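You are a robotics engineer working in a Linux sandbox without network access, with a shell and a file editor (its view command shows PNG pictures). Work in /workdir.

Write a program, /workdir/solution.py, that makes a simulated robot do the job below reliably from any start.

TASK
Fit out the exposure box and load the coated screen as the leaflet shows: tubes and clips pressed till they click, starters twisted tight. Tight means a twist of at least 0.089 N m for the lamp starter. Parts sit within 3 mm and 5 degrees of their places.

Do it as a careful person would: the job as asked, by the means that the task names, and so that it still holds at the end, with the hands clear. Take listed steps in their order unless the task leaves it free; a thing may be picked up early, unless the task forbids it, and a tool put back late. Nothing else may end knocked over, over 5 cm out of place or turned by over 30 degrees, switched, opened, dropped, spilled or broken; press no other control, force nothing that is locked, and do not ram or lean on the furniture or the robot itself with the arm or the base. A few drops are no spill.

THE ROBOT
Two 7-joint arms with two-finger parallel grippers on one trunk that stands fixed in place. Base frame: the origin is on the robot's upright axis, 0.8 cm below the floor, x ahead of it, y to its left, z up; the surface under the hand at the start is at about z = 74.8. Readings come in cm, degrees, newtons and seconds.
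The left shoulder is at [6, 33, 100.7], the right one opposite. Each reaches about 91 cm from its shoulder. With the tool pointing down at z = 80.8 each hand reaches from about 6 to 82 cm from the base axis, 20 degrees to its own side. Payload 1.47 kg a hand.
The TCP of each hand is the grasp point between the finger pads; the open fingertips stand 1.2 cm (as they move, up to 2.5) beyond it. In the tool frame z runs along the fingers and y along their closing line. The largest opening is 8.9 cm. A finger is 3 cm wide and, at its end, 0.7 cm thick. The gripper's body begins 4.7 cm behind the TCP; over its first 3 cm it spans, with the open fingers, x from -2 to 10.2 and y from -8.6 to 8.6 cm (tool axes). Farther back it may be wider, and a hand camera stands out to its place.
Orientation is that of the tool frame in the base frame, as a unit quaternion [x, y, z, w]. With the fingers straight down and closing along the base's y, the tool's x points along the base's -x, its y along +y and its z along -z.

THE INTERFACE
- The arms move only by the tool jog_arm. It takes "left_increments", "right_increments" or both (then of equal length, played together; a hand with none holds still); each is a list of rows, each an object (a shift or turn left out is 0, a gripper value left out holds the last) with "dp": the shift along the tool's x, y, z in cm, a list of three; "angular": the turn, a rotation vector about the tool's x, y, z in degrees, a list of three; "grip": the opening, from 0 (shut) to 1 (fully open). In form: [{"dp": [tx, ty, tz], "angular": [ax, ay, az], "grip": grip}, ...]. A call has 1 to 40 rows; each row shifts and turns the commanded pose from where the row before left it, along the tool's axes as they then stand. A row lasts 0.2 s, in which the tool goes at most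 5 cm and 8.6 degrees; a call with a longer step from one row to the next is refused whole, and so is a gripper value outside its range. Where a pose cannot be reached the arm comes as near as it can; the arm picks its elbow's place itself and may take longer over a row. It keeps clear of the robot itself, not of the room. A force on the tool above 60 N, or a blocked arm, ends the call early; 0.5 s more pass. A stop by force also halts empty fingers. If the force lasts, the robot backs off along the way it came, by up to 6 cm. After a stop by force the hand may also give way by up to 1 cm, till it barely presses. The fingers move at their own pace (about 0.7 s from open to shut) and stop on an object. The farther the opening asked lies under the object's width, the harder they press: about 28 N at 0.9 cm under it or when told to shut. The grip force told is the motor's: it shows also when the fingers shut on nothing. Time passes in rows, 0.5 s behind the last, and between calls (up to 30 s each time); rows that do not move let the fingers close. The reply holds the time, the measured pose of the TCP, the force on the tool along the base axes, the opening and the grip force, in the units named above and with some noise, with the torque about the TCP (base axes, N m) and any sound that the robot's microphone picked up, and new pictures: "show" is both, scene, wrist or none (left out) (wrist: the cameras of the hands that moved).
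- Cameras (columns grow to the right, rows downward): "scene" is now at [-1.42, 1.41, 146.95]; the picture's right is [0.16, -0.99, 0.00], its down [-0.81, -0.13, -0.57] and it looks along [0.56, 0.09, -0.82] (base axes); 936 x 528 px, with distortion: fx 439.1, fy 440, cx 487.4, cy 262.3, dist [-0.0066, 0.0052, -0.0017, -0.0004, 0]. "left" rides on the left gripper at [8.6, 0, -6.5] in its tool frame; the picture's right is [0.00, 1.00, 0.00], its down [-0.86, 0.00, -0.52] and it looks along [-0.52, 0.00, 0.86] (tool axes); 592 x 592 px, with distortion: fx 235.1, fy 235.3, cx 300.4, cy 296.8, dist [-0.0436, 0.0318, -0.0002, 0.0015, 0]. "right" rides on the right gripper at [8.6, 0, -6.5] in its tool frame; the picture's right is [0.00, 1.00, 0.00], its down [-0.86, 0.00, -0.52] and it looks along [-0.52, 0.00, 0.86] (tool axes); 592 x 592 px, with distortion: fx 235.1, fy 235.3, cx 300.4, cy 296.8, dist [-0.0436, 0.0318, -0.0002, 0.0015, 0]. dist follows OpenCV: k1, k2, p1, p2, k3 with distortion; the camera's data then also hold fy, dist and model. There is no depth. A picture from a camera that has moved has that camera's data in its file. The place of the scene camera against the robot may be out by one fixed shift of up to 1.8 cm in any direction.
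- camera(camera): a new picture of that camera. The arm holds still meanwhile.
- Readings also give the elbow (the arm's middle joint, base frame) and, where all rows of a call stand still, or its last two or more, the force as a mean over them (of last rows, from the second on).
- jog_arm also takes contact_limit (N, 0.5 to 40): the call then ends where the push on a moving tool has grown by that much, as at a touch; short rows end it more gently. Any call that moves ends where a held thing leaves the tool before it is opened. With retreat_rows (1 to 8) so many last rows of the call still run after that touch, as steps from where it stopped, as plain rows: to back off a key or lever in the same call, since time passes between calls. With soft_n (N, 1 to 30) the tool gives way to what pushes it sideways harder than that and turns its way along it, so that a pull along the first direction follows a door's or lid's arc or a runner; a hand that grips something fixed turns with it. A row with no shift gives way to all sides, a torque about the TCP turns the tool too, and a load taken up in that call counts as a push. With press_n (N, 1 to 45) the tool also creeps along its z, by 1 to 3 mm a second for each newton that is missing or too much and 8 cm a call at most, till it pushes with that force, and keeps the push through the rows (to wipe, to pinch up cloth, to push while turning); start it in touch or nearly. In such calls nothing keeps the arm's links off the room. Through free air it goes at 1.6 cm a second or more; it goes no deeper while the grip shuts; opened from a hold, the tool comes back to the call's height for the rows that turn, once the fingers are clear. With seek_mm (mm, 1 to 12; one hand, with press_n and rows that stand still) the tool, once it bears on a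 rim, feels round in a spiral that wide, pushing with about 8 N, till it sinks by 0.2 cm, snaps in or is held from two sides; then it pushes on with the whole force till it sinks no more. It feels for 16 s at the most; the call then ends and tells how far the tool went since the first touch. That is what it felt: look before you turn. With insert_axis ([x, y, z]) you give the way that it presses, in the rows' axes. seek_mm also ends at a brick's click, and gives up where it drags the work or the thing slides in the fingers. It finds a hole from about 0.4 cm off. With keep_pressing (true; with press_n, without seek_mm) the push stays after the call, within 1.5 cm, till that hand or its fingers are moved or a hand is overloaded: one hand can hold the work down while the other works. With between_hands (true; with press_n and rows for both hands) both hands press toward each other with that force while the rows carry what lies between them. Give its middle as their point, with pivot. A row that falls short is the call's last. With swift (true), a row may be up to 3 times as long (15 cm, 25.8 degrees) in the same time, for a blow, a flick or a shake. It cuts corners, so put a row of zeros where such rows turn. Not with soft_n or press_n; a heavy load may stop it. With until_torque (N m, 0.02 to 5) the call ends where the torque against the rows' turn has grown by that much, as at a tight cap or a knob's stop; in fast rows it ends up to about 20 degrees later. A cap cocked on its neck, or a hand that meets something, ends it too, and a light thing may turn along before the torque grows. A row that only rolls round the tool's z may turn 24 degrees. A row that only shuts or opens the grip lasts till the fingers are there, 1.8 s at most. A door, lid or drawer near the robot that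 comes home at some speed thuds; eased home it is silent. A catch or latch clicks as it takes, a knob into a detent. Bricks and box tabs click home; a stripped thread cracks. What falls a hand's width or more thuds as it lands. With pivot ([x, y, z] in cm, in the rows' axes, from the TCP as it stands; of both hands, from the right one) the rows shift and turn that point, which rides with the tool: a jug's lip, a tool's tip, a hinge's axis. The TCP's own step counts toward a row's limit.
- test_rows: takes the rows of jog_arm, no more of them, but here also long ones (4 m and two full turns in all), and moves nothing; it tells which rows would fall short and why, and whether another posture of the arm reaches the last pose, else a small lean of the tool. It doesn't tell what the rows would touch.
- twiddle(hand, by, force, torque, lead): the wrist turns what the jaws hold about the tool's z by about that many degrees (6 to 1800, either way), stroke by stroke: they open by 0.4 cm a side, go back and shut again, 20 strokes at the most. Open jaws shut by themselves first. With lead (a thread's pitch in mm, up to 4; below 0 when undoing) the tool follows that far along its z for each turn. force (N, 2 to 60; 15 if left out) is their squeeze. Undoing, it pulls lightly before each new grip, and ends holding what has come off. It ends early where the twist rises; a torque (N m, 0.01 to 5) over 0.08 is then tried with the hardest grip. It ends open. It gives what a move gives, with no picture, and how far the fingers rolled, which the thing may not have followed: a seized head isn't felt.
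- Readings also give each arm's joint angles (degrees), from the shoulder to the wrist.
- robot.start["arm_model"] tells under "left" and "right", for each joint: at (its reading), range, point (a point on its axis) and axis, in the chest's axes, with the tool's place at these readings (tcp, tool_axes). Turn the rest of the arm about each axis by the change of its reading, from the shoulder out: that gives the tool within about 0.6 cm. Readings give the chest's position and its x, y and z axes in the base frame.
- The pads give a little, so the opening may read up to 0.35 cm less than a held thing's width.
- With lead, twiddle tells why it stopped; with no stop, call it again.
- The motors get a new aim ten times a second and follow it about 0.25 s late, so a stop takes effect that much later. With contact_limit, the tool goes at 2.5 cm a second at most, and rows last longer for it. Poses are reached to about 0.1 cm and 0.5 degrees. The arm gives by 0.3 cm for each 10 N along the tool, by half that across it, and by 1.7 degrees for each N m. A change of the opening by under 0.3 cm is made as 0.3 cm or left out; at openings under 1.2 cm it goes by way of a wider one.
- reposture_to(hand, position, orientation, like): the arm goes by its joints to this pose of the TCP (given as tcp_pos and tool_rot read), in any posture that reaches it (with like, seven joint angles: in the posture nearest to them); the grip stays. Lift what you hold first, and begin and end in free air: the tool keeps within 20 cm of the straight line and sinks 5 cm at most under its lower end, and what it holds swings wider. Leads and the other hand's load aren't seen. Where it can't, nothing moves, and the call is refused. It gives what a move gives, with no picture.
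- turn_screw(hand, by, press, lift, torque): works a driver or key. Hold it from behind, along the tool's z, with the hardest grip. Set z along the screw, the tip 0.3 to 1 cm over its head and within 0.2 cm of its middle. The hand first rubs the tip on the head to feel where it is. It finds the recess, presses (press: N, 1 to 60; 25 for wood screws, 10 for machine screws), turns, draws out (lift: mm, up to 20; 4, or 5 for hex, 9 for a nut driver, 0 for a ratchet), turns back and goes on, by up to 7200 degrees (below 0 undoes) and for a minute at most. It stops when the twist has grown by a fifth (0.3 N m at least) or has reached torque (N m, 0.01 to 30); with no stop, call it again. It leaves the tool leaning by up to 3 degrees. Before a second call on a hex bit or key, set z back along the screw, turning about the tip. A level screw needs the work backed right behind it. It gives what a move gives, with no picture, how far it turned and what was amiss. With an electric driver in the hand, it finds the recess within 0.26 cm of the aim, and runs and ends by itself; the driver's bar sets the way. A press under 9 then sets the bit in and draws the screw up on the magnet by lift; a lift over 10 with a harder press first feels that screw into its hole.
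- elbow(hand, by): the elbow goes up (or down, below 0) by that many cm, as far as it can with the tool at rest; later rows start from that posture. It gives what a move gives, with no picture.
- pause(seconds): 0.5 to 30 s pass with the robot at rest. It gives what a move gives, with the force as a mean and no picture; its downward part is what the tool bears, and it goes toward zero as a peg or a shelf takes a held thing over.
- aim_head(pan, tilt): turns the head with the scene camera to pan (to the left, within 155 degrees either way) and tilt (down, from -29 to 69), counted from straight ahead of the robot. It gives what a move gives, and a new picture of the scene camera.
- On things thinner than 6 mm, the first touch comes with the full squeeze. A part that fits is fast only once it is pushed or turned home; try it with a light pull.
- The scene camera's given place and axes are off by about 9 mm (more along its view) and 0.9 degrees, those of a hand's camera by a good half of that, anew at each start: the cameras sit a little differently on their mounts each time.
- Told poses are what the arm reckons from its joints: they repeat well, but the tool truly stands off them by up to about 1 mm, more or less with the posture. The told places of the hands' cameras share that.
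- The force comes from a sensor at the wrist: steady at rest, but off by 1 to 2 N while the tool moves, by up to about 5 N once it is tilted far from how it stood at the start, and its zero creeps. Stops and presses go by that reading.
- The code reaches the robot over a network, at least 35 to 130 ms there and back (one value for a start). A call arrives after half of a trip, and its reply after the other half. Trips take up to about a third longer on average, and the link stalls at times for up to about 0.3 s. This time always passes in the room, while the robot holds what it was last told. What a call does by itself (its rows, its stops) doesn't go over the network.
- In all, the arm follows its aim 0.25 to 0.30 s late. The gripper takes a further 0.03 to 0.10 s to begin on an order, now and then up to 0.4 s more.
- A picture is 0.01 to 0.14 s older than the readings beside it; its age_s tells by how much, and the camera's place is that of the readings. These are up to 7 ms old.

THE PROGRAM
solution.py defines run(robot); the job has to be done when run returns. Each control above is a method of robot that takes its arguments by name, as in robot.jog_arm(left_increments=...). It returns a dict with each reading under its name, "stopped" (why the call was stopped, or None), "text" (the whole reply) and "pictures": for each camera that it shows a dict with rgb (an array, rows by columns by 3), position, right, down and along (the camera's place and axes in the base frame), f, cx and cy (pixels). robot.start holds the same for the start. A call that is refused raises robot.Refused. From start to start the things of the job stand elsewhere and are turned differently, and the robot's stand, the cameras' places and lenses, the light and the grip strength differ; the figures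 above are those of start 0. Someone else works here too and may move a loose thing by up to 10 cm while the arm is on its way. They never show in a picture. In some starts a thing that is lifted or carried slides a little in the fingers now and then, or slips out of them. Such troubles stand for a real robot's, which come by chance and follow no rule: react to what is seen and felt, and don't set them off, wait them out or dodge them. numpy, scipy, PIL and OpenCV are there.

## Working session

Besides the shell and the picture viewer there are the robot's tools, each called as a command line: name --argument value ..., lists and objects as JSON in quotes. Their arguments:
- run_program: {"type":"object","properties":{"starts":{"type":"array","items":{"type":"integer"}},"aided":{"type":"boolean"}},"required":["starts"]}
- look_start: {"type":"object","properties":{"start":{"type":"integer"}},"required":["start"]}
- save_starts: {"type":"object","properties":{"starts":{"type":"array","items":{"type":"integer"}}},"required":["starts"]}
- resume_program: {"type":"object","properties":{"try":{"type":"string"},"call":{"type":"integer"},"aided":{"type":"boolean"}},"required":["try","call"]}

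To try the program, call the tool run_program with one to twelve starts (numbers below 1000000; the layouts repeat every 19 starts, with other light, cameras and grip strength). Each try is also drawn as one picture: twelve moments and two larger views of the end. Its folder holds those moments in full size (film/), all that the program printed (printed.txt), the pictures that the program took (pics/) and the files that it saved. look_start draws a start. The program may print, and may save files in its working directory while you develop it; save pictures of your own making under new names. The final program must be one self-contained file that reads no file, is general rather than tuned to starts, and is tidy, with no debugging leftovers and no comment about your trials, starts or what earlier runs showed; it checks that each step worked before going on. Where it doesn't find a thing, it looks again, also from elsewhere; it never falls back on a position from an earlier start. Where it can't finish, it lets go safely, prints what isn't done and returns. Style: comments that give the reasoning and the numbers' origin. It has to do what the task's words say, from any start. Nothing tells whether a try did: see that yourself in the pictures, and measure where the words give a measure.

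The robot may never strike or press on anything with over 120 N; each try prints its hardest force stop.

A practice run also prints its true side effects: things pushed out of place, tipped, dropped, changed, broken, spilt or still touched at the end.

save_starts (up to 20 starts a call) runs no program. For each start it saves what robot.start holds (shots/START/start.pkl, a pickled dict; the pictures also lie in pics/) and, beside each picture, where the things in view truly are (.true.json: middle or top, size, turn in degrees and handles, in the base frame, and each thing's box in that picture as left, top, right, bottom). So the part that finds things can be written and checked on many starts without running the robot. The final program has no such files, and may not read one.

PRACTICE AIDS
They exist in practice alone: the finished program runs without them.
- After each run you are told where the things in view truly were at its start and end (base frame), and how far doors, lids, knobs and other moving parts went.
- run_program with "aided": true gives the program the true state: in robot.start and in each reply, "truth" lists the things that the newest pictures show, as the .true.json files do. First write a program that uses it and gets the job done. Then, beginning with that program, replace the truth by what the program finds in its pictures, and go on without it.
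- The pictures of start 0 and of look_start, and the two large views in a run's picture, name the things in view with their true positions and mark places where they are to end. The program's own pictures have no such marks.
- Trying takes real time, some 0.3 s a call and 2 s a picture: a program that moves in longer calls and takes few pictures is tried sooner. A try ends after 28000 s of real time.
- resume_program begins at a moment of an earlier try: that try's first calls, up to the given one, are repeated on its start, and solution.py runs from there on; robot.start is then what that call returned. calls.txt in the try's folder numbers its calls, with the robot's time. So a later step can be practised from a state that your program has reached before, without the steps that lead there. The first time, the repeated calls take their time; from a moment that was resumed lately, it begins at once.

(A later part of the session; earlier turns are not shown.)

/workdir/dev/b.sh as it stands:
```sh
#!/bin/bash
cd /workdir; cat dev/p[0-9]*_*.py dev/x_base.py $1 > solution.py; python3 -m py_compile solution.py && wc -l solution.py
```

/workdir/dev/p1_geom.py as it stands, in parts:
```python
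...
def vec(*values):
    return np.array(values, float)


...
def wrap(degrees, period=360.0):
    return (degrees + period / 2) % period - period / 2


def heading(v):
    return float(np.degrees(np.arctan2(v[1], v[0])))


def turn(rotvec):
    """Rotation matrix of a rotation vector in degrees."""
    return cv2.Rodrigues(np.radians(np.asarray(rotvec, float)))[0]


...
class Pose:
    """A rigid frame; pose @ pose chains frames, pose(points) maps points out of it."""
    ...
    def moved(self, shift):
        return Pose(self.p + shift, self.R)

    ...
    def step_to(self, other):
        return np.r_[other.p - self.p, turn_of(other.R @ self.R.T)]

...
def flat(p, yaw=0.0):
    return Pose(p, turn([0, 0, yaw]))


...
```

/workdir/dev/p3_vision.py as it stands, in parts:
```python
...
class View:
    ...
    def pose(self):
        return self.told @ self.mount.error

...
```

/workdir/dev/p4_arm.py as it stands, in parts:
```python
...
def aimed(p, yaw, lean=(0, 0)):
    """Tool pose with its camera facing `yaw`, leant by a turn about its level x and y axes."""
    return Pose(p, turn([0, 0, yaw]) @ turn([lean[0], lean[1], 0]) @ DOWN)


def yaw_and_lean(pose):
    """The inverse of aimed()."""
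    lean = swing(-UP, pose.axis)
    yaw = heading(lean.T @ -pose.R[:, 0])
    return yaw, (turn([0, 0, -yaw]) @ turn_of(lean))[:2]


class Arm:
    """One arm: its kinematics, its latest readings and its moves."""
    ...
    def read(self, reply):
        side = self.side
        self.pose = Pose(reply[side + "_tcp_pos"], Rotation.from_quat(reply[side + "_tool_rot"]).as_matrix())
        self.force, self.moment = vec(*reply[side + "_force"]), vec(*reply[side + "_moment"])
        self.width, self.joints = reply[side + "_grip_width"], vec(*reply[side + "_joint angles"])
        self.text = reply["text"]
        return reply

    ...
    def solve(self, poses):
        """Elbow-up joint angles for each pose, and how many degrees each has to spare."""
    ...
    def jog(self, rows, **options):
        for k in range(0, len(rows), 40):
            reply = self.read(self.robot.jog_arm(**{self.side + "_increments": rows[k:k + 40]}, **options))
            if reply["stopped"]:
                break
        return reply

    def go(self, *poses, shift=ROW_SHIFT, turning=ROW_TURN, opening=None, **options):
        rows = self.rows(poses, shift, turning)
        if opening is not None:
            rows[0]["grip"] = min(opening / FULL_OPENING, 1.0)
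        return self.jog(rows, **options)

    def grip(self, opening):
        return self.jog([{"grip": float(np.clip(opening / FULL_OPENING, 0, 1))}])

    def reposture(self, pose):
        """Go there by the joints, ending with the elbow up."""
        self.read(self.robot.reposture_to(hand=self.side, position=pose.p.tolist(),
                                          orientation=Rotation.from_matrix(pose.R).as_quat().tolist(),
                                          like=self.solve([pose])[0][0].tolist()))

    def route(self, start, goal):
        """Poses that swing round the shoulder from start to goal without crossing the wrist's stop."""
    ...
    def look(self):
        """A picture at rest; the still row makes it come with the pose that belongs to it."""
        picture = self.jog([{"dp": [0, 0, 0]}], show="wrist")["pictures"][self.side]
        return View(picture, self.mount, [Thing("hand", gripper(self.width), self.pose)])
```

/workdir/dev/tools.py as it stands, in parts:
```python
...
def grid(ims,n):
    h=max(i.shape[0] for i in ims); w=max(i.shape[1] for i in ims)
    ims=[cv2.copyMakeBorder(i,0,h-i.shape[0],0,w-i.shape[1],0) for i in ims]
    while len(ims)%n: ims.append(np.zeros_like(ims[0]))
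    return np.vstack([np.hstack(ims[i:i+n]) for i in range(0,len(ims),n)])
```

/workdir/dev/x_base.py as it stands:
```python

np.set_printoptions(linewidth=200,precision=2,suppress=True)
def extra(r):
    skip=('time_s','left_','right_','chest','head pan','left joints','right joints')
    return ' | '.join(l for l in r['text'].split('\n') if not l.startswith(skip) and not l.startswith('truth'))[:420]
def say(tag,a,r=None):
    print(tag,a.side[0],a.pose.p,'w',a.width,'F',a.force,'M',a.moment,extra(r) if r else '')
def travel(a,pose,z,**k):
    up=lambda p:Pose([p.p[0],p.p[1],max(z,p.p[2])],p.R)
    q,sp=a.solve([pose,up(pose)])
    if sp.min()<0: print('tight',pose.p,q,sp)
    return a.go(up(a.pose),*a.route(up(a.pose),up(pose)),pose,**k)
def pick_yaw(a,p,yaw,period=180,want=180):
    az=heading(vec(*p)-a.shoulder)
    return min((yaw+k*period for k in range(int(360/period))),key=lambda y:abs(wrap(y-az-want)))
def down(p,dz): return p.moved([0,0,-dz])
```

```bash
cd /workdir && head -8 runs/007_start0/printed.txt | cut -c1-330; cat runs/007_start0/calls.txt | tail -12 | cut -c1-200; ls runs/007_start0/pics | grep png; python3 - <<'E'
import sys; sys.path.insert(0,'dev')
from lib import *
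fs=sorted(glob.glob('runs/007_start0/pics/*_left.png'))[1:]
cv2.imwrite('tmp/a.png',grid([cv2.imread(f)[::-1,::-1] for f in [fs[i] for i in (0,1,2,8,9,10)]],3))
E
```

```text
at l [ 28.74 -11.27  78.23] w 3.6 F [-0.2  0.1  0.1] M [-0.01 -0.04  0.  ] 
grip l [ 28.76 -11.26  78.22] w 1.56 F [0.8 0.3 0.1] M [ 0.    0.   -0.06] 
27.8
hover l [43.54 22.33 82.15] w 1.56 F [-0.3  0.1 -0.3] M [-0.01 -0.04  0.  ] 
touch l [43.52 22.39 79.41] w 1.56 F [-0.2  3.5  0.8] M [ 0.    0.   -0.07] heard: snap | stopped in row 16 (left hand): the force on the tool changed by as much as was asked; the commanded pose now lies on the row's line, as far along as the tool got
[43.52 22.31 79.2 ]
step l [43.51 22.38 79.41] w 1.56 F [ 3.4  3.9 -8.3] M [-0.17 -0.15 -0.09] 
step l [43.51 22.37 79.41] w 1.56 F [  5.2   4.9 -12.8] M [-0.05 -0.18 -0.15] 
38 75.2 s jog_arm
39 75.9 s jog_arm
40 77.4 s jog_arm
41 78.5 s jog_arm
42 79.3 s jog_arm
43 83.3 s jog_arm
44 84.9 s jog_arm
45 85.8 s jog_arm
46 90.4 s jog_arm
47 91.1 s jog_arm
48 94.7 s jog_arm
49 95.5 s jog_arm
000_left.png
000_right.png
000_scene.png
009_left.png
021_left.png
025_left.png
032_left.png
036_left.png
039_left.png
046_left.png
050_left.png
053_left.png
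060_left.png
062_left.png
```

View /workdir/tmp/a.png

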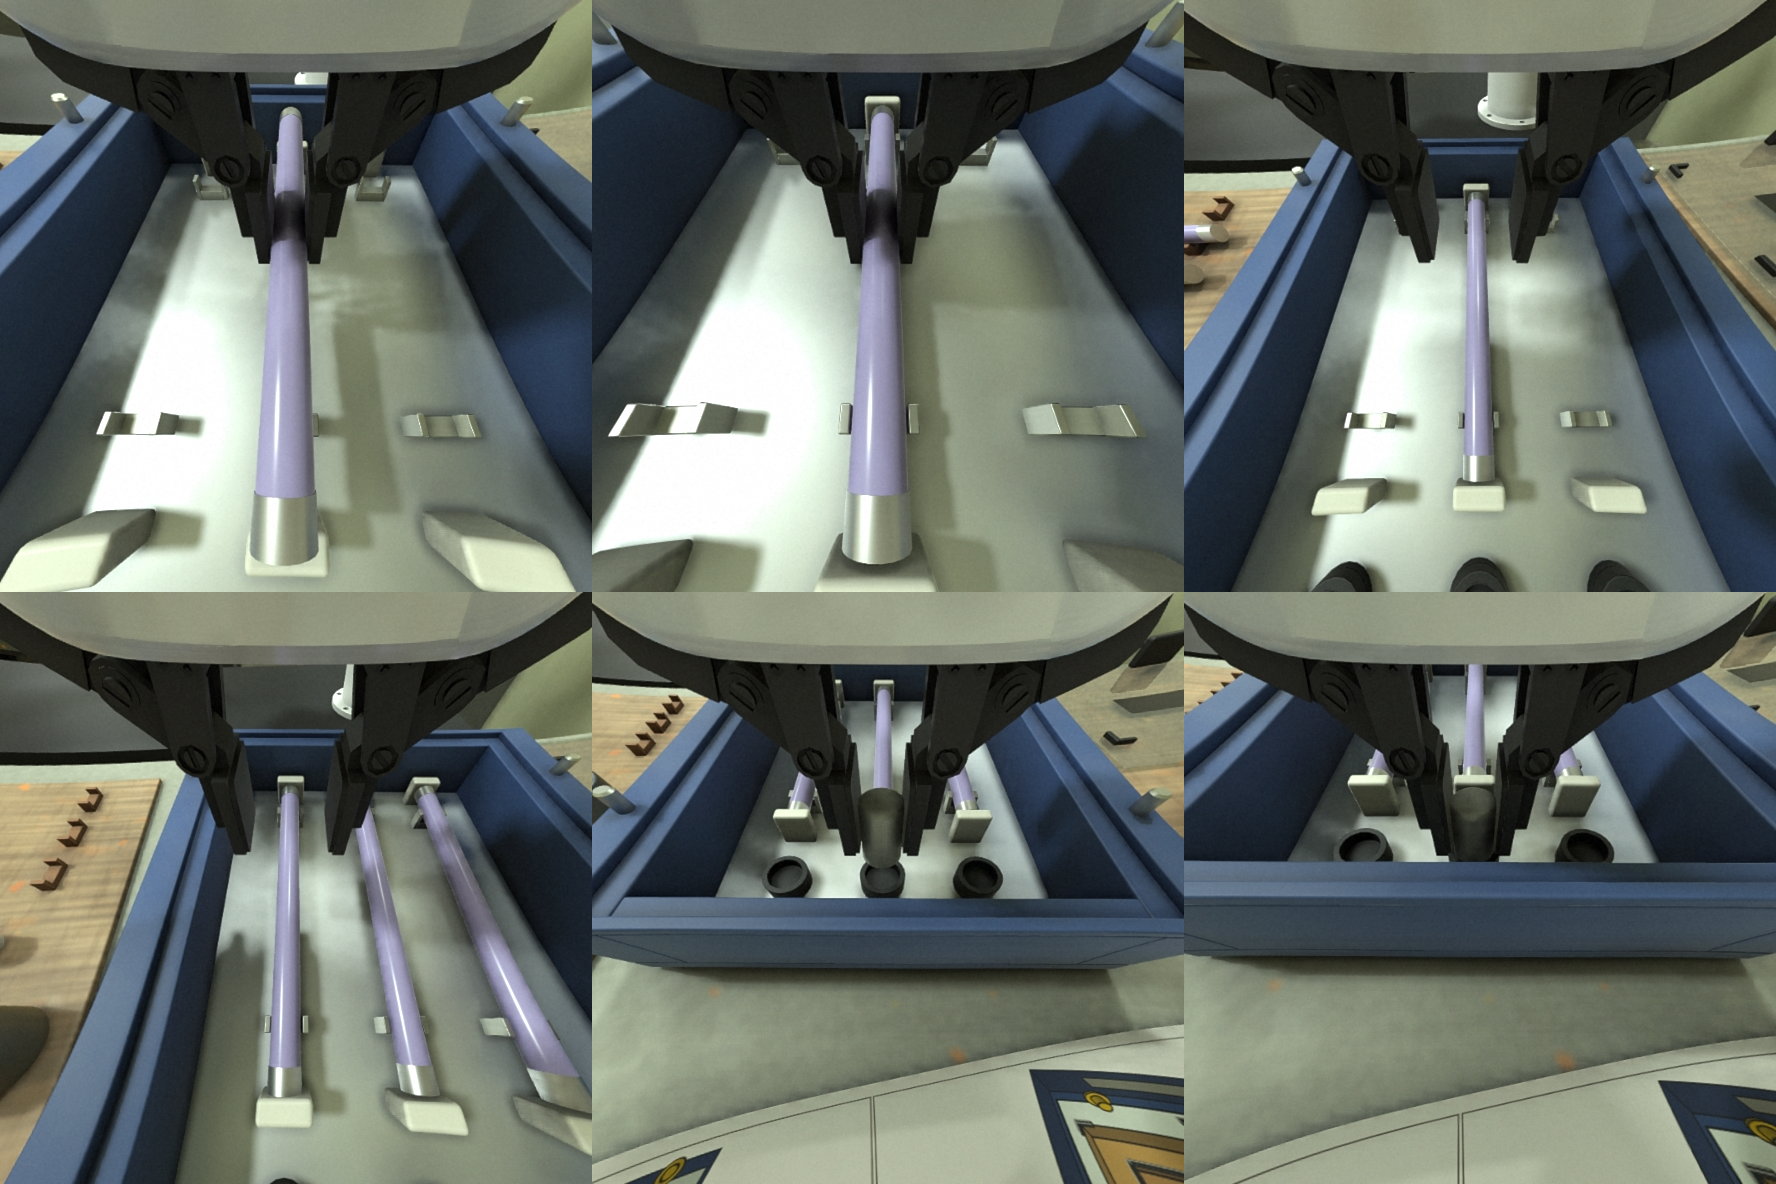

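```bash
cd /workdir && cat runs/007_start0/calls.txt | sed -n 26,45p | tr '\n' ';'; cat > dev/x2.py <<'E'
def run(robot):
    a=Arm(robot,'left'); say('start',a); print(robot.start['text'][:100])
    r=a.jog([{'dp':[0,0,0]}]); say('still',a,r)
    g=a.pose
    r=a.go(down(g,-0.5),shift=0.1,contact_limit=5); say('pull',a,r)
    print([t['centre'] for t in r['truth'] if 'tube' in t['name']] if 'truth' in r else None)
    r=a.jog([{'dp':[0,0,0]}],show='wrist'); say('still',a,r)
    print([t['centre'] for t in r['truth'] if 'tube' in t['name']])
E
dev/b.sh dev/x2.py
```

```text
26 48.4 s jog_arm;27 52.0 s jog_arm;28 52.7 s jog_arm;29 54.3 s jog_arm;30 55.3 s jog_arm;31 56.1 s jog_arm;32 60.1 s jog_arm;33 61.4 s jog_arm;34 62.6 s jog_arm;35 67.0 s jog_arm;36 67.7 s jog_arm;37 71.5 s jog_arm;38 75.2 s jog_arm;39 75.9 s jog_arm;40 77.4 s jog_arm;41 78.5 s jog_arm;42 79.3 s jog_arm;43 83.3 s jog_arm;44 84.9 s jog_arm;45 85.8 s jog_arm;594 solution.py
```

resume_program --try "runs/007_start0" --call 39 --aided true

```text
start 0: the program ran to its end; ended at 78 s after 3 calls; force stops 0; side effects: ex box is still touched; ex tube2 is still touched; picture: runs/008_start0/film.png
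truly, at the start (base frame, cm): exposure box middle [46.5, 22.0, 78.7], turned -6.0 degrees; acrylic pane middle [35.3, 63.0, 77.0], turned -90.0 degrees; coated screen middle [67.6, 64.8, 76.5], turned 40.0 degrees; pressure pad middle [65.3, -19.4, 78.2], turned 102.0 degrees; steel weight middle [50.3, -0.9, 78.6], turned 90.0 degrees; steel weight middle [50.3, -8.9, 78.6], turned 90.0 degrees; lamp tube middle [28.7, -11.3, 76.7], turned -90.0 degrees; lamp tube middle [33.4, -11.3, 76.7], turned -90.0 degrees; lamp tube middle [38.1, -11.3, 76.7], turned -90.0 degrees; lamp starter middle [55.2, -17.6, 76.5], turned 155.0 degrees; lamp starter middle [44.1, -5.3, 77.2], turned 90.0 degrees; lamp starter middle [45.1, -9.1, 76.5], turned -77.0 degrees; pane clip middle [42.7, -15.7, 76.4], turned 90.0 degrees; pane clip middle [44.0, -22.9, 76.4], turned 90.0 degrees; pane clip middle [50.6, -16.6, 76.4], turned 90.0 degrees; pane clip middle [54.7, -31.6, 75.8], turned -8.0 degrees
truly, at the end (base frame, cm): exposure box middle [46.4, 22.0, 78.7], turned -6.0 degrees; acrylic pane middle [35.3, 63.0, 77.0], turned -90.0 degrees; coated screen middle [67.6, 64.8, 76.5], turned 40.0 degrees; pressure pad middle [65.3, -19.4, 78.2], turned 102.0 degrees; steel weight middle [50.3, -0.9, 78.6], turned 90.0 degrees; steel weight middle [50.3, -8.9, 78.6], turned 90.0 degrees; lamp tube middle [43.5, 22.3, 77.9], turned -6.0 degrees; lamp tube middle [44.1, 28.5, 77.9], turned -6.0 degrees; lamp tube middle [43.0, 16.1, 77.9], turned -6.0 degrees; lamp starter middle [55.3, -17.4, 76.5], turned 67.0 degrees; lamp starter middle [44.1, -5.3, 77.2], turned 90.0 degrees; lamp starter middle [45.3, -9.0, 76.5], turned 11.0 degrees; pane clip middle [42.6, -15.7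, 76.4], turned 90.0 degrees; pane clip middle [44.0, -22.9, 76.4], turned 90.0 degrees; pane clip middle [50.5, -16.6, 76.4], turned 90.0 degrees; pane clip middle [54.7, -31.6, 75.8], turned -8.0 degrees
start l [43.1  16.09 78.91] w 1.56 F [-15.4   7.1  37.1] M [ 0.42 -0.4   0.03] 
time_s: 75.9
left_tcp_pos: [43.1, 16.09, 78.91]
left_tool_rot: [0.999, -0.05, 0.0, 0.001]
left_force
still l [43.1  16.08 78.91] w 1.56 F [-9.3  4.1 32.8] M [ 0.45  0.65 -0.1 ] 
pull l [43.11 16.08 78.91] w 1.56 F [-1.5  1.1  4.1] M [ 0.05  0.07 -0.01] stopped in row 1 (left hand): the force on the tool changed by as much as was asked; the commanded pose now lies on the row's line, as far along as the tool got
[[43.5, 22.3, 77.9], [44.1, 28.5, 77.9], [43.0, 16.1, 77.9]]
still l [43.11 16.08 78.91] w 1.56 F [-1.6  1.   3.7] M [ 0.06  0.08 -0.04] 
[[43.5, 22.3, 77.9], [44.1, 28.5, 77.9], [43.0, 16.1, 77.9]]
```

```bash
cd /workdir && cat > dev/x2.py <<'E'
def run(robot):
    a=Arm(robot,'left'); say('start',a)
    for k in range(12):
        r=a.jog([{'dp':[0,0,-0.2]}],show='wrist' if k%3==2 else 'none'); say('pull',a,r)
        if k%3==2: print([t['centre'] for t in r['truth'] if 'tube' in t['name']][-1])
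E
dev/b.sh dev/x2.py
```

```text
591 solution.py
```

resume_program --try "runs/007_start0" --call 39 --aided true

```text
start 0: the program ran to its end; ended at 85 s after 12 calls; force stops 0; side effects: ex tube2 is still touched; picture: runs/009_start0/film.png
truly, at the start (base frame, cm): exposure box middle [46.5, 22.0, 78.7], turned -6.0 degrees; acrylic pane middle [35.3, 63.0, 77.0], turned -90.0 degrees; coated screen middle [67.6, 64.8, 76.5], turned 40.0 degrees; pressure pad middle [65.3, -19.4, 78.2], turned 102.0 degrees; steel weight middle [50.3, -0.9, 78.6], turned 90.0 degrees; steel weight middle [50.3, -8.9, 78.6], turned 90.0 degrees; lamp tube middle [28.7, -11.3, 76.7], turned -90.0 degrees; lamp tube middle [33.4, -11.3, 76.7], turned -90.0 degrees; lamp tube middle [38.1, -11.3, 76.7], turned -90.0 degrees; lamp starter middle [55.2, -17.6, 76.5], turned 155.0 degrees; lamp starter middle [44.1, -5.3, 77.2], turned 90.0 degrees; lamp starter middle [45.1, -9.1, 76.5], turned -77.0 degrees; pane clip middle [42.7, -15.7, 76.4], turned 90.0 degrees; pane clip middle [44.0, -22.9, 76.4], turned 90.0 degrees; pane clip middle [50.6, -16.6, 76.4], turned 90.0 degrees; pane clip middle [54.7, -31.6, 75.8], turned -8.0 degrees
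truly, at the end (base frame, cm): exposure box middle [46.4, 22.0, 78.7], turned -6.0 degrees; acrylic pane middle [35.3, 63.0, 77.0], turned -90.0 degrees; coated screen middle [67.6, 64.8, 76.5], turned 40.0 degrees; pressure pad middle [65.3, -19.4, 78.2], turned 102.0 degrees; steel weight middle [50.3, -0.9, 78.6], turned 90.0 degrees; steel weight middle [50.3, -8.9, 78.6], turned 90.0 degrees; lamp tube middle [43.5, 22.3, 77.9], turned -6.0 degrees; lamp tube middle [44.1, 28.5, 77.9], turned -6.0 degrees; lamp tube middle [42.8, 16.1, 78.8], turned -6.0 degrees; lamp starter middle [55.3, -17.4, 76.5], turned 67.0 degrees; lamp starter middle [44.1, -5.3, 77.2], turned 90.0 degrees; lamp starter middle [45.3, -9.0, 76.5], turned 11.0 degrees; pane clip middle [42.6, -15.7, 76.4], turned 90.0 degrees; pane clip middle [44.0, -22.9, 76.4], turned 90.0 degrees; pane clip middle [50.5, -16.6, 76.4], turned 90.0 degrees; pane clip middle [54.7, -31.6, 75.8], turned -8.0 degrees
start l [43.1  16.09 78.91] w 1.56 F [-15.4   7.1  37.1] M [ 0.42 -0.4   0.03] 
pull l [43.09 16.09 78.91] w 1.56 F [-8.5  3.8 29.9] M [ 0.44  0.57 -0.07] 
pull l [43.1  16.08 78.91] w 1.56 F [-7.   4.7 25.6] M [ 0.31  0.34 -0.03] 
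pull l [43.1  16.08 78.91] w 1.56 F [-4.5  3.3 20.2] M [-0.05  0.33 -0.12] 
[43.0, 16.1, 77.9]
pull l [43.1  16.08 78.91] w 1.56 F [-1.3  2.2 14.3] M [ 0.19  0.23 -0.05] 
pull l [43.1  16.08 78.91] w 1.56 F [-0.8  1.1 10.8] M [ 0.15  0.16 -0.09] 
pull l [43.1  16.09 78.91] w 1.56 F [1.  0.6 6.1] M [ 0.06  0.02 -0.1 ] 
[43.0, 16.1, 77.9]
pull l [42.98 16.09 78.91] w 1.56 F [ 1.6 -0.1  2.2] M [ 0.02  0.01 -0.02] 
pull l [42.84 16.14 79.  ] w 1.56 F [ 0.1  0.3 -0.4] M [-0.04  0.02  0.  ] 
pull l [42.89 16.15 79.24] w 1.56 F [ 0.   0.2 -0.4] M [-0.02  0.01  0.  ] 
[42.8, 16.2, 78.3]
pull l [42.9  16.16 79.42] w 1.53 F [ 0.2  0.3 -0.6] M [-0.03  0.03  0.  ] 
pull l [42.9  16.13 79.62] w 1.53 F [ 0.1 -0.1  0. ] M [0.03 0.01 0.  ] 
pull l [42.9  16.14 79.83] w 1.53 F [ 0.   0.3 -0.1] M [-0.04  0.01  0.  ] 
[42.8, 16.1, 78.8]
```

```bash
cd /workdir && cat > dev/x2.py <<'E'
def run(robot):
    a=Arm(robot,'left'); say('start',a)
    B=flat([46.45,22,74.8],-6)
    for dx in (0.15,0.0,-0.15):
        c=B([-3+dx,-6.2,3.1]); g=aimed(c+[0,0,1.47],yaw_and_lean(a.pose)[0])
        a.go(down(g,-1.5)); a.go(down(g,-0.35),shift=0.3); say('above',a); snap=False
        for k in range(8):
            r=a.jog([{'dp':[0,0,0.1]}]); 
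            if a.force[2]>0.8 or extra(r): say('  dn',a,r)
            if 'heard' in r['text']: snap=True;break
        r=a.jog([{'dp':[0,0,0]}],show='wrist'); print([t['centre'] for t in r['truth'] if 'tube' in t['name'] or 'box' in t['name']])
        if snap: break
E
dev/b.sh dev/x2.py
```

```text
598 solution.py
```

resume_program --try "runs/007_start0" --call 36 --aided true

```text
start 0: the program ran to its end; ended at 85 s after 22 calls; force stops 0; side effects: ex tube2 is still touched; picture: runs/010_start0/film.png
truly, at the start (base frame, cm): exposure box middle [46.5, 22.0, 78.7], turned -6.0 degrees; acrylic pane middle [35.3, 63.0, 77.0], turned -90.0 degrees; coated screen middle [67.6, 64.8, 76.5], turned 40.0 degrees; pressure pad middle [65.3, -19.4, 78.2], turned 102.0 degrees; steel weight middle [50.3, -0.9, 78.6], turned 90.0 degrees; steel weight middle [50.3, -8.9, 78.6], turned 90.0 degrees; lamp tube middle [28.7, -11.3, 76.7], turned -90.0 degrees; lamp tube middle [33.4, -11.3, 76.7], turned -90.0 degrees; lamp tube middle [38.1, -11.3, 76.7], turned -90.0 degrees; lamp starter middle [55.2, -17.6, 76.5], turned 155.0 degrees; lamp starter middle [44.1, -5.3, 77.2], turned 90.0 degrees; lamp starter middle [45.1, -9.1, 76.5], turned -77.0 degrees; pane clip middle [42.7, -15.7, 76.4], turned 90.0 degrees; pane clip middle [44.0, -22.9, 76.4], turned 90.0 degrees; pane clip middle [50.6, -16.6, 76.4], turned 90.0 degrees; pane clip middle [54.7, -31.6, 75.8], turned -8.0 degrees
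truly, at the end (base frame, cm): exposure box middle [46.4, 22.0, 78.7], turned -6.0 degrees; acrylic pane middle [35.3, 63.0, 77.0], turned -90.0 degrees; coated screen middle [67.6, 64.8, 76.5], turned 40.0 degrees; pressure pad middle [65.3, -19.4, 78.2], turned 102.0 degrees; steel weight middle [50.3, -0.9, 78.6], turned 90.0 degrees; steel weight middle [50.3, -8.9, 78.6], turned 90.0 degrees; lamp tube middle [43.5, 22.3, 77.9], turned -6.0 degrees; lamp tube middle [44.1, 28.5, 77.9], turned -6.0 degrees; lamp tube middle [42.9, 16.1, 77.9], turned -6.0 degrees; lamp starter middle [55.3, -17.4, 76.5], turned 67.0 degrees; lamp starter middle [44.1, -5.3, 77.2], turned 90.0 degrees; lamp starter middle [45.3, -9.0, 76.5], turned 11.0 degrees; pane clip middle [42.6, -15.7, 76.4], turned 90.0 degrees; pane clip middle [44.0, -22.9, 76.4], turned 90.0 degrees; pane clip middle [50.5, -16.6, 76.4], turned 90.0 degrees; pane clip middle [54.7, -31.6, 75.8], turned -8.0 degrees
start l [42.85 16.18 82.1 ] w 1.56 F [ 0.  -0.2 -0.3] M [0.03 0.01 0.  ] 
above l [42.95 16.09 80.08] w 1.56 F [-6.1  1.7  7.3] M [-0.08 -0.28  0.02] 
  dn l [42.96 16.09 80.07] w 1.56 F [-7.3  2.2 10.4] M [-0.03 -0.22  0.01] 
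  dn l [42.96 16.09 80.07] w 1.56 F [-8.   2.6 12.9] M [-0.01 -0.13  0.01] 
  dn l [42.96 16.08 80.07] w 1.56 F [-9.1  2.9 15.3] M [ 0.03 -0.11  0.  ] 
  dn l [42.96 16.08 80.07] w 1.56 F [-10.2   3.5  17.5] M [ 0.03 -0.08  0.01] 
  dn l [42.96 16.08 80.07] w 1.56 F [-10.7   3.8  19.5] M [0.05 0.01 0.  ] 
  dn l [42.96 16.08 80.07] w 1.56 F [-11.8   4.5  22.1] M [0.03 0.03 0.01] 
  dn l [42.97 16.08 80.07] w 1.56 F [-12.6   5.   24.2] M [0.03 0.1  0.01] 
  dn l [42.97 16.08 80.07] w 1.56 F [-13.5   5.5  26.6] M [0.02 0.14 0.01] 
[[46.4, 22.0, 78.7], [43.5, 22.3, 77.9], [44.1, 28.5, 77.9], [43.0, 16.1, 78.7]]
above l [42.9  16.15 79.82] w 1.56 F [0.4 0.  5. ] M [0.01 0.46 0.01] 
  dn l [42.91 16.17 79.73] w 1.56 F [-0.3 -0.2  5.5] M [0.   0.4  0.04] 
  dn l [42.9  16.16 79.62] w 1.56 F [-0.3 -0.3  6. ] M [0.03 0.46 0.04] 
  dn l [42.91 16.17 79.52] w 1.56 F [-0.3 -0.5  5.2] M [0.06 0.45 0.03] 
  dn l [42.91 16.13 79.4 ] w 1.56 F [-0.3  0.2  5.3] M [0.05 0.46 0.  ] 
  dn l [42.92 16.15 79.28] w 1.56 F [-0.4  0.   4.8] M [0.02 0.4  0.03] 
  dn l [42.92 16.15 79.18] w 1.56 F [-0.4 -0.3  4.8] M [0.04 0.43 0.04] 
  dn l [42.92 16.15 79.17] w 1.56 F [-0.2 -0.3  5.2] M [0.04 0.4  0.03] 
  dn l [42.83 16.16 79.17] w 1.56 F [-3.   0.3  7.9] M [0.04 0.21 0.05] heard: snap
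[[46.4, 22.0, 78.7], [43.5, 22.3, 77.9], [44.1, 28.5, 77.9], [42.9, 16.1, 77.9]]
```

```bash
cd /workdir
cat > dev/x2.py <<'E'
def run(robot):
    a=Arm(robot,'left'); say('start',a)
    r=a.jog([{'dp':[0,0,0]}]*8,press_n=5); say('press',a,r)
    y0=yaw_and_lean(a.pose)[0]
    for k in range(16):
        r=a.jog([{'angular':[0,0,5]}]*2,until_torque=0.15); say('tw %.0f'%wrap(y0-yaw_and_lean(a.pose)[0]),a,r)
        if abs(a.moment[2])>0.2: break
    r=a.jog([{'dp':[0,0,0]}],show='wrist'); print([t for t in r['truth'] if 'starter' in t['name']])
E
dev/b.sh dev/x2.py
```

```text
594 solution.py
```

resume_program --try "runs/007_start0" --call 49 --aided true

```text
start 0: the program ran to its end; ended at 114 s after 18 calls; force stops 0; side effects: ex starter1 is still touched; picture: runs/011_start0/film.png
truly, at the start (base frame, cm): exposure box middle [46.5, 22.0, 78.7], turned -6.0 degrees; acrylic pane middle [35.3, 63.0, 77.0], turned -90.0 degrees; coated screen middle [67.6, 64.8, 76.5], turned 40.0 degrees; pressure pad middle [65.3, -19.4, 78.2], turned 102.0 degrees; steel weight middle [50.3, -0.9, 78.6], turned 90.0 degrees; steel weight middle [50.3, -8.9, 78.6], turned 90.0 degrees; lamp tube middle [28.7, -11.3, 76.7], turned -90.0 degrees; lamp tube middle [33.4, -11.3, 76.7], turned -90.0 degrees; lamp tube middle [38.1, -11.3, 76.7], turned -90.0 degrees; lamp starter middle [55.2, -17.6, 76.5], turned 155.0 degrees; lamp starter middle [44.1, -5.3, 77.2], turned 90.0 degrees; lamp starter middle [45.1, -9.1, 76.5], turned -77.0 degrees; pane clip middle [42.7, -15.7, 76.4], turned 90.0 degrees; pane clip middle [44.0, -22.9, 76.4], turned 90.0 degrees; pane clip middle [50.6, -16.6, 76.4], turned 90.0 degrees; pane clip middle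 [54.7, -31.6, 75.8], turned -8.0 degrees
truly, at the end (base frame, cm): exposure box middle [46.4, 22.0, 78.7], turned -6.0 degrees; acrylic pane middle [35.3, 63.0, 77.0], turned -90.0 degrees; coated screen middle [67.6, 64.8, 76.5], turned 40.0 degrees; pressure pad middle [65.3, -19.4, 78.2], turned 102.0 degrees; steel weight middle [50.3, -0.9, 78.6], turned 90.0 degrees; steel weight middle [50.3, -8.9, 78.6], turned 90.0 degrees; lamp tube middle [43.5, 22.3, 77.9], turned -6.0 degrees; lamp tube middle [44.1, 28.5, 77.9], turned -6.0 degrees; lamp tube middle [43.0, 16.1, 77.9], turned -6.0 degrees; lamp starter middle [55.3, -17.4, 76.5], turned 67.0 degrees; lamp starter middle [58.6, 20.7, 78.6], turned 87.0 degrees; lamp starter middle [45.3, -9.0, 76.5], turned 11.0 degrees; pane clip middle [42.6, -15.7, 76.4], turned 90.0 degrees; pane clip middle [44.0, -22.9, 76.4], turned 90.0 degrees; pane clip middle [50.5, -16.6, 76.4], turned 90.0 degrees; pane clip middle [54.7, -31.6, 75.8], turned -8.0 degrees
.13 F [ 0.5  0.3 -0.4] M [-0.07 -0.05  0.  ] 
press l [58.61 20.77 81.1 ] w 2.13 F [0.3 0.9 2.9] M [-0.07  0.    0.  ] 
tw 10 l [58.61 20.77 81.08] w 2.13 F [-1.8  0.8  4. ] M [-0.07  0.02  0.01] 
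tw 20 l [58.62 20.77 81.07] w 2.13 F [-2.   0.6  3.8] M [-0.03  0.    0.02] 
tw 30 l [58.61 20.77 81.06] w 2.13 F [-1.4  0.4  3.7] M [-0.01  0.07  0.02] 
tw 40 l [58.62 20.77 81.05] w 2.13 F [-1.7  0.6  3.8] M [-0.04  0.04  0.01] 
tw 50 l [58.59 20.77 81.04] w 2.13 F [-1.6  0.5  4.2] M [-0.01  0.06  0.01] 
tw 60 l [58.59 20.77 81.03] w 2.13 F [-1.5  0.8  4.3] M [-0.04  0.07  0.02] 
tw 70 l [58.6  20.77 81.02] w 2.13 F [-2.   1.8  4.6] M [0.   0.06 0.04] 
tw 80 l [58.6  20.77 81.  ] w 2.13 F [-1.9  1.8  4.7] M [0.02 0.07 0.07] 
tw 90 l [58.59 20.77 80.99] w 2.13 F [2.5 0.8 1.4] M [-0.05  0.03  0.08] 
tw 97 l [58.59 20.7  80.99] w 2.07 F [1.3 1.1 0.6] M [-0.03 -0.04 -0.08] stopped in row 2 (left hand): the torque grew by the amount asked; the commanded pose is now the measured one
tw 100 l [58.58 20.7  80.99] w 2.13 F [0.5 0.5 0.6] M [-0.02 -0.01 -0.02] stopped in row 2 (left hand): the torque grew by the amount asked; the commanded pose is now the measured one
tw 105 l [58.61 20.76 81.01] w 2.13 F [0.8 1.7 0.3] M [-0.05 -0.03 -0.07] stopped in row 2 (left hand): the torque grew by the amount asked; the commanded pose is now the measured one
tw 109 l [58.58 20.71 80.97] w 2.13 F [0.1 0.7 0.2] M [-0.01  0.03 -0.01] stopped in row 2 (left hand): the torque grew by the amount asked; the commanded pose is now the measured one
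tw 114 l [58.59 20.75 80.98] w 2.13 F [0.1 0.3 0.3] M [-0.01 -0.04 -0.05] stopped in row 2 (left hand): the torque grew by the amount asked; the commanded pose is now the measured one
tw 119 l [58.58 20.74 80.97] w 2.13 F [-0.4  0.3  0.4] M [-0.02 -0.04 -0.03] stopped in row 2 (left hand): the torque grew by the amount asked; the commanded pose is now the measured one
tw 123 l [58.63 20.79 80.99] w 2.13 F [ 0.3  0.5 -0.1] M [-0.01 -0.01  0.01] stopped in row 2 (left hand): the torque grew by the amount asked; the commanded pose is now the measured one
[{'name': 'lamp starter', 'centre': [55.3, -17.4, 76.5], 'size': [2.1, 2.1, 3.6], 'yaw': 67.0, 'tilt': 90, 'foot_top_z': [75.3, 77.7]}, {'name': 'lamp starter', 'centre': [58.6, 20.7, 78.6], 'size': [2.1, 2.1, 3.6], 'yaw': 87.0, 'tilt': 0, 'foot_top_z': [76.8, 80.4]}, {'name': 'lamp starter', 'centre': [45.3, -9.0, 76.5], 'size': [2.1, 2.1, 3.6], 'yaw': 11.0, 'tilt': 90, 'foot_top_z': [75.3, 77.7]}]
```

```bash
cd /workdir && cat > dev/x2.py <<'E'
def run(robot):
    a=Arm(robot,'left')
    r=a.jog([{'dp':[0,0,0]}]*8,press_n=5)
    y0=yaw_and_lean(a.pose)[0]
    r=a.jog([{'angular':[0,0,5]}]*11)
    for k in range(26):
        r=a.jog([{'angular':[0,0,3]}]+[{'dp':[0,0,0]}]*3,show='wrist' if k%2 else 'none')
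        t=[(t['yaw'],t['centre'][2]) for t in r['truth'] if 'starter' in t['name'] and t['tilt']<10] if k%2 else ''
        print('%.1f'%wrap(y0-yaw_and_lean(a.pose)[0]),a.pose.p[2],a.width,a.force[2],a.moment[2],t,extra(r))
E
dev/b.sh dev/x2.py
```

```text
595 solution.py
```

resume_program --try "runs/007_start0" --call 49 --aided true

```text
start 0: the program ran to its end; ended at 136 s after 28 calls; force stops 0; side effects: ex starter1 is still touched; picture: runs/012_start0/film.png
truly, at the start (base frame, cm): exposure box middle [46.5, 22.0, 78.7], turned -6.0 degrees; acrylic pane middle [35.3, 63.0, 77.0], turned -90.0 degrees; coated screen middle [67.6, 64.8, 76.5], turned 40.0 degrees; pressure pad middle [65.3, -19.4, 78.2], turned 102.0 degrees; steel weight middle [50.3, -0.9, 78.6], turned 90.0 degrees; steel weight middle [50.3, -8.9, 78.6], turned 90.0 degrees; lamp tube middle [28.7, -11.3, 76.7], turned -90.0 degrees; lamp tube middle [33.4, -11.3, 76.7], turned -90.0 degrees; lamp tube middle [38.1, -11.3, 76.7], turned -90.0 degrees; lamp starter middle [55.2, -17.6, 76.5], turned 155.0 degrees; lamp starter middle [44.1, -5.3, 77.2], turned 90.0 degrees; lamp starter middle [45.1, -9.1, 76.5], turned -77.0 degrees; pane clip middle [42.7, -15.7, 76.4], turned 90.0 degrees; pane clip middle [44.0, -22.9, 76.4], turned 90.0 degrees; pane clip middle [50.6, -16.6, 76.4], turned 90.0 degrees; pane clip middle [54.7, -31.6, 75.8], turned -8.0 degrees
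truly, at the end (base frame, cm): exposure box middle [46.4, 22.0, 78.7], turned -6.0 degrees; acrylic pane middle [35.3, 63.0, 77.0], turned -90.0 degrees; coated screen middle [67.6, 64.8, 76.5], turned 40.0 degrees; pressure pad middle [65.3, -19.4, 78.2], turned 102.0 degrees; steel weight middle [50.3, -0.9, 78.6], turned 90.0 degrees; steel weight middle [50.3, -8.9, 78.6], turned 90.0 degrees; lamp tube middle [43.5, 22.3, 77.9], turned -6.0 degrees; lamp tube middle [44.1, 28.5, 77.9], turned -6.0 degrees; lamp tube middle [43.0, 16.1, 77.9], turned -6.0 degrees; lamp starter middle [55.3, -17.4, 76.5], turned 67.0 degrees; lamp starter middle [58.6, 20.7, 78.6], turned 84.0 degrees; lamp starter middle [45.3, -9.0, 76.5], turned 11.0 degrees; pane clip middle [42.6, -15.7, 76.4], turned 90.0 degrees; pane clip middle [44.0, -22.9, 76.4], turned 90.0 degrees; pane clip middle [50.5, -16.6, 76.4], turned 90.0 degrees; pane clip middle [54.7, -31.6, 75.8], turned -8.0 degrees
57.9 81.03 2.13 3.8 0.01  
61.0 81.03 2.13 4.1 0.02 [(113.0, 78.7)] 
63.9 81.02 2.13 4.1 0.03  
66.6 81.02 2.13 4.1 0.03 [(108.0, 78.7)] 
69.7 81.02 2.13 4.3 0.04  
73.0 81.01 2.13 4.2 0.05 [(101.0, 78.7)] 
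75.6 81.01 2.13 3.3 0.05  
78.8 81.0 2.13 3.1 0.06 [(96.0, 78.7)] 
81.6 81.0 2.13 1.8 0.08  
84.7 81.0 2.13 3.2 0.08 [(90.0, 78.6)] 
87.9 81.0 2.13 3.1 0.08  
90.5 81.0 2.13 3.3 0.16 [(84.0, 78.6)] 
93.5 80.99 2.13 3.0 0.17  
96.4 80.99 2.13 2.6 0.2 [(84.0, 78.6)] 
99.7 80.98 2.13 3.2 0.24  
102.3 80.97 2.13 3.0 0.29 [(84.0, 78.6)] 
105.1 80.97 2.13 2.8 0.27  
108.4 80.97 2.13 3.0 0.25 [(84.0, 78.6)] 
111.6 80.97 2.13 3.5 0.2  
114.6 80.96 2.13 2.8 0.21 [(84.0, 78.6)] 
117.4 80.96 2.13 3.0 0.24  
120.7 80.95 2.13 2.9 0.29 [(84.0, 78.6)] 
123.5 80.95 2.13 3.2 0.28  
126.5 80.97 2.13 3.5 0.23 [(84.0, 78.6)] 
129.5 80.96 2.13 3.9 0.24  
132.5 80.96 2.13 3.6 0.25 [(84.0, 78.6)]
```

```bash
cd /workdir
cat >> dev/x_base.py <<'E'
STILL=[{'dp':[0,0,0]}]*2
def shift(a,d): return a.jog([{'dp':(vec(*d)@a.pose.R).tolist()}]+STILL)
def press(a,zero,force,verbose=True,n=25):
    for k in range(n):
        f=a.force-zero
        if f[2]>force: break
        r=shift(a,[f[0]/90,f[1]/90,-0.15])
        if verbose or 'heard' in r['text']: say('  p',a,r)
        if 'heard' in r['text']: return True
    return False
def truth(a,name):
    r=a.jog(STILL[:1],show='both'); return [(t['centre'],t['yaw'],t['tilt']) for t in r['truth'] if name in t['name']]
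E
cat > dev/x3.py <<'E'
def run(robot):
    L,R=Arm(robot,'left'),Arm(robot,'right')
    z0=74.8; B=flat([46.5,22,z0],-6); H=z0+18
    L.reposture(aimed([30,35,105],180)); R.reposture(aimed([40,-25,105],heading(vec(40,-25,0)-R.shoulder)+180))
    for (c,ax,y,flip) in ((vec(55.28,-17.48,76.45),157.9,0,0),(vec(45.2,-9.05,76.45),-77,6.2,1)):
        a=R; yaw=pick_yaw(a,c,ax)
        if flip: yaw+=0
        g=aimed(c+[0,0,1.65]-turn([0,0,yaw])@[1.4,0,0],yaw)
        travel(a,down(g,-4),H,opening=3.2); a.look(); a.go(g,shift=1); r=a.grip(0); say('grip',a,r)
        a.go(down(g,-15)); a.look()
        M=vec(42,0,100)
        A=aimed(M,90,(0,-45)); s=A([-1.4,0,1.65])
        a.go(*a.route(a.pose,A)); say('A',a); print(a.joints,a.solve([A]),A.step_to(a.pose)); s=a.pose([-1.4,0,1.65])
        Bp=aimed(s,-90+90,(-45,0)) if 0 else aimed(s,90,(0,45))
        Bp=Bp@Pose([0,0,-2.8])
        pre=Bp@Pose([0,0,-5])
        L.go(*L.route(L.pose,pre),opening=3.4); say('pre',L); print(L.joints,L.solve([pre]),pre.step_to(L.pose),Bp.axis,A.R[:,0]); L.look(); robot.camera(camera='scene')
        r=L.go(Bp,shift=0.5,contact_limit=4); say('at',L,r); L.look()
        r=L.grip(0); say('grip',L,r); R.jog(STILL); say('  R',R)
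        R.grip(3.2); R.go(R.pose@Pose([0,0,-6])); L.look()
        R.go(*R.route(R.pose,aimed([35,-35,103],180)))
        a=L; c=B([12.2,y,3.9]); g=aimed(c+[0,0,2.8],B.yaw+180+(25 if y==0 else 20))
        a.go(*a.route(a.pose,down(g,-18))); a.go(down(g,-3)); a.look(); zero=a.force; print(truth(a,'starter'))
        r=a.go(down(g,0.3),shift=0.2,contact_limit=3); say('touch',a,r); print(g.p)
        press(a,zero,4,False)
        y0=yaw_and_lean(a.pose)[0]; out=[]
        for k in range(22):
            r=a.jog([{'angular':[0,0,7.5 if k<10 else 3]}]+STILL); out.append('%.0f:%.2f,%.2f%s'%(wrap(y0-yaw_and_lean(a.pose)[0]),a.moment[2],a.pose.p[2],extra(r)))
            if a.moment[2]>0.16: break
        print(' '.join(out)); a.grip(3.0); a.go(down(a.pose,-15)); print(truth(a,'starter'))
        a.go(*a.route(a.pose,aimed([30,35,105],180)))
E
dev/b.sh dev/x3.py
```

```text
629 solution.py
```

run_program --starts '[0]' --aided true

```text
start 0: the program ran to its end; ended at 149 s after 98 calls; force stops 0; side effects: none; picture: runs/013_start0/film.png
truly, at the start (base frame, cm): exposure box middle [46.5, 22.0, 78.7], turned -6.0 degrees; acrylic pane middle [35.3, 63.0, 77.0], turned -90.0 degrees; coated screen middle [67.6, 64.8, 76.5], turned 40.0 degrees; pressure pad middle [65.3, -19.4, 78.2], turned 102.0 degrees; steel weight middle [50.3, -0.9, 78.6], turned 90.0 degrees; steel weight middle [50.3, -8.9, 78.6], turned 90.0 degrees; lamp tube middle [28.7, -11.3, 76.7], turned -90.0 degrees; lamp tube middle [33.4, -11.3, 76.7], turned -90.0 degrees; lamp tube middle [38.1, -11.3, 76.7], turned -90.0 degrees; lamp starter middle [55.2, -17.6, 76.5], turned 155.0 degrees; lamp starter middle [44.1, -5.3, 77.2], turned 90.0 degrees; lamp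 starter middle [45.1, -9.1, 76.5], turned -77.0 degrees; pane clip middle [42.7, -15.7, 76.4], turned 90.0 degrees; pane clip middle [44.0, -22.9, 76.4], turned 90.0 degrees; pane clip middle [50.6, -16.6, 76.4], turned 90.0 degrees; pane clip middle [54.7, -31.6, 75.8], turned -8.0 degrees
truly, at the end (base frame, cm): exposure box middle [46.5, 22.0, 78.7], turned -6.0 degrees; acrylic pane middle [35.3, 63.0, 77.0], turned -90.0 degrees; coated screen middle [67.6, 64.8, 76.5], turned 40.0 degrees; pressure pad middle [65.3, -19.4, 78.2], turned 102.0 degrees; steel weight middle [50.3, -0.9, 78.6], turned 90.0 degrees; steel weight middle [50.3, -8.9, 78.6], turned 90.0 degrees; lamp tube middle [28.7, -11.3, 76.7], turned -90.0 degrees; lamp tube middle [33.4, -11.3, 76.7], turned -90.0 degrees; lamp tube middle [38.1, -11.3, 76.7], turned -90.0 degrees; lamp starter middle [58.6, 20.7, 78.6], turned -72.0 degrees; lamp starter middle [44.1, -5.3, 77.2], turned 90.0 degrees; lamp starter middle [59.2, 27.8, 78.6], turned -136.0 degrees; pane clip middle [42.7, -15.7, 76.4], turned 90.0 degrees; pane clip middle [44.0, -22.9, 76.4], turned 90.0 degrees; pane clip middle [50.6, -16.6, 76.4], turned 90.0 degrees; pane clip middle [54.7, -31.6, 75.8], turned -8.0 degrees
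 -0.71] [-0.   -0.71 -0.71]
at l [ 41.99   4.14 101.94] w 3.39 F [1.2 0.2 0.4] M [ 0.02  0.13 -0.13] 
grip l [ 42.01   4.14 101.92] w 2.13 F [1.8 0.4 0.4] M [ 0.    0.08 -0.08] 
  R r [ 41.95  -0.   100.05] w 2.13 F [-1.1 -0.6  0.3] M [ 0.05 -0.02  0.07] 
[([58.8, 20.8, 81.7], 18.0, 1), ([44.1, -5.3, 77.2], 90.0, 0), ([45.3, -9.0, 76.5], 11.0, 90)]
touch l [58.62 20.75 81.57] w 2.13 F [0.5 0.1 0.2] M [-0.04 -0.05  0.01] stopped in row 17 (left hand): the force on the tool changed by as much as was asked; the commanded pose now lies on the row's line, as far along as the tool got
[58.63 20.72 81.5 ]
7:0.01,81.56 15:0.01,81.55 22:0.00,81.54 30:0.01,81.53 37:0.00,81.53 45:0.01,81.53 52:0.01,81.52 60:0.02,81.51 67:0.03,81.50 75:0.04,81.49 78:0.06,81.49 80:0.08,81.49 83:0.08,81.48 86:0.09,81.48 90:0.02,81.48 92:0.21,81.45
[([58.6, 20.7, 78.6], -72.0, 0), ([44.1, -5.3, 77.2], 90.0, 0), ([45.3, -9.0, 76.5], 11.0, 90)]
grip r [44.81 -7.7  78.06] w 2.13 F [-0.1  0.   0. ] M [0. 0. 0.] 
A r [ 42.    -0.07 100.04] w 2.13 F [-0.2 -0.1 -0.4] M [ 0.06 -0.05  0.01] 
[ 38.4 -10.5  -8.4 133.8  55.6  46.3  83.2] (array([[ 29.7 , -10.39,   0.  , 133.64,  56.98,  47.1 ,  82.57]]), array([29.1])) [ 0.   -0.07  0.04  0.26  0.12  0.14]
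pre l [ 41.89   7.5  105.45] w 3.39 F [0.9 0.6 0.6] M [-0.01  0.1  -0.08] 
[ 40.1 -21.  -19.9 133.8  42.7  56.6 -91.1] (array([[ 16.72, -19.41,   0.  , 133.06,  50.11,  61.97, -96.33]]), array([35.94])) [-0.1  -0.1   0.06  0.21  0.16 -0.24] [-0.   -0.71 -0.71] [-0.   -0.71 -0.71]
at l [ 41.98   4.12 101.78] w 3.39 F [0.9 0.3 0.5] M [ 0.03  0.09 -0.09] 
grip l [ 42.01   4.12 101.78] w 2.13 F [1.7 0.4 0.6] M [ 0.06  0.07 -0.02] 
  R r [ 41.97  -0.08 100.07] w 2.13 F [-1.7 -1.   0.5] M [ 0.18 -0.09  0.02] 
[([58.6, 20.7, 78.6], -72.0, 0), ([44.1, -5.3, 77.2], 90.0, 0), ([59.6, 26.9, 81.7], 6.0, 1)]
touch l [59.32 26.87 82.1 ] w 2.13 F [0.  0.1 0.4] M [ 0.   -0.01  0.  ] stopped in row 15 (left hand): the force on the tool changed by as much as was asked; the commanded pose now lies on the row's line, as far along as the tool got
[59.28 26.89 81.5 ]
7:0.01,82.09 15:0.02,82.09 22:0.01,82.09 30:0.02,82.10 37:0.00,82.09 45:0.01,82.11 53:0.02,82.11 60:0.01,82.11 67:0.01,82.11 75:0.02,82.11 78:0.01,82.10 81:0.01,82.10 84:0.01,82.10 87:0.01,82.11 90:0.00,82.11 93:0.01,82.11 96:0.02,82.10 99:0.00,82.11 102:0.01,82.10 105:0.02,82.11 108:0.01,82.10 111:0.00,82.11
[([58.6, 20.7, 78.6], -72.0, 0), ([44.1, -5.3, 77.2], 90.0, 0), ([59.2, 27.8, 78.6], -136.0, 68)]
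```

```bash
cd /workdir && python3 - <<'E'
s=open('dev/x3.py').read()
s=s.replace("((vec(55.28,-17.48,76.45),157.9,0,0),(vec(45.2,-9.05,76.45),-77,6.2,1))","((vec(55.28,-17.48,76.45),157.9,0,1),)").replace("if flip: yaw+=0","if flip: yaw+=180")
s=s.replace("a.look(); ","").replace("; a.look()","").replace("; L.look(); robot.camera(camera='scene')","").replace("; L.look()","")
s=s.replace("print(truth(a,'starter'))\n        r=a.go(down","tt=truth(a,'starter'); print(tt); hh=max(tt,key=lambda t:t[0][2])[0]; g=g.moved([c[0]-hh[0],c[1]-hh[1],0])\n        a.go(down(g,-2)); r=a.go(down")
s+='''
    a=L; P=flat([35.3,63,75.4],-90)
    k=1; c=P([0,k*10.6,0]); yaw=pick_yaw(a,c,-90); g=aimed(c+[0,0,0.6+0.15+2.5],yaw)
    travel(a,down(g,-4),H,opening=3.0); a.go(g,shift=1); zero=a.force; r=a.grip(0); say('pane grip',a,r)
    for dz in (0.5,1,2,4):
        r=a.go(down(g,-dz),shift=0.5); a.jog(STILL); say('lift',a,r); print(truth(a,'pane')[0])
    a.go(down(g,-14)); a.look(); print(truth(a,'pane')[0])
'''
open('dev/x4.py','w').write(s)
E
dev/b.sh dev/x4.py
```

```text
636 solution.py
```

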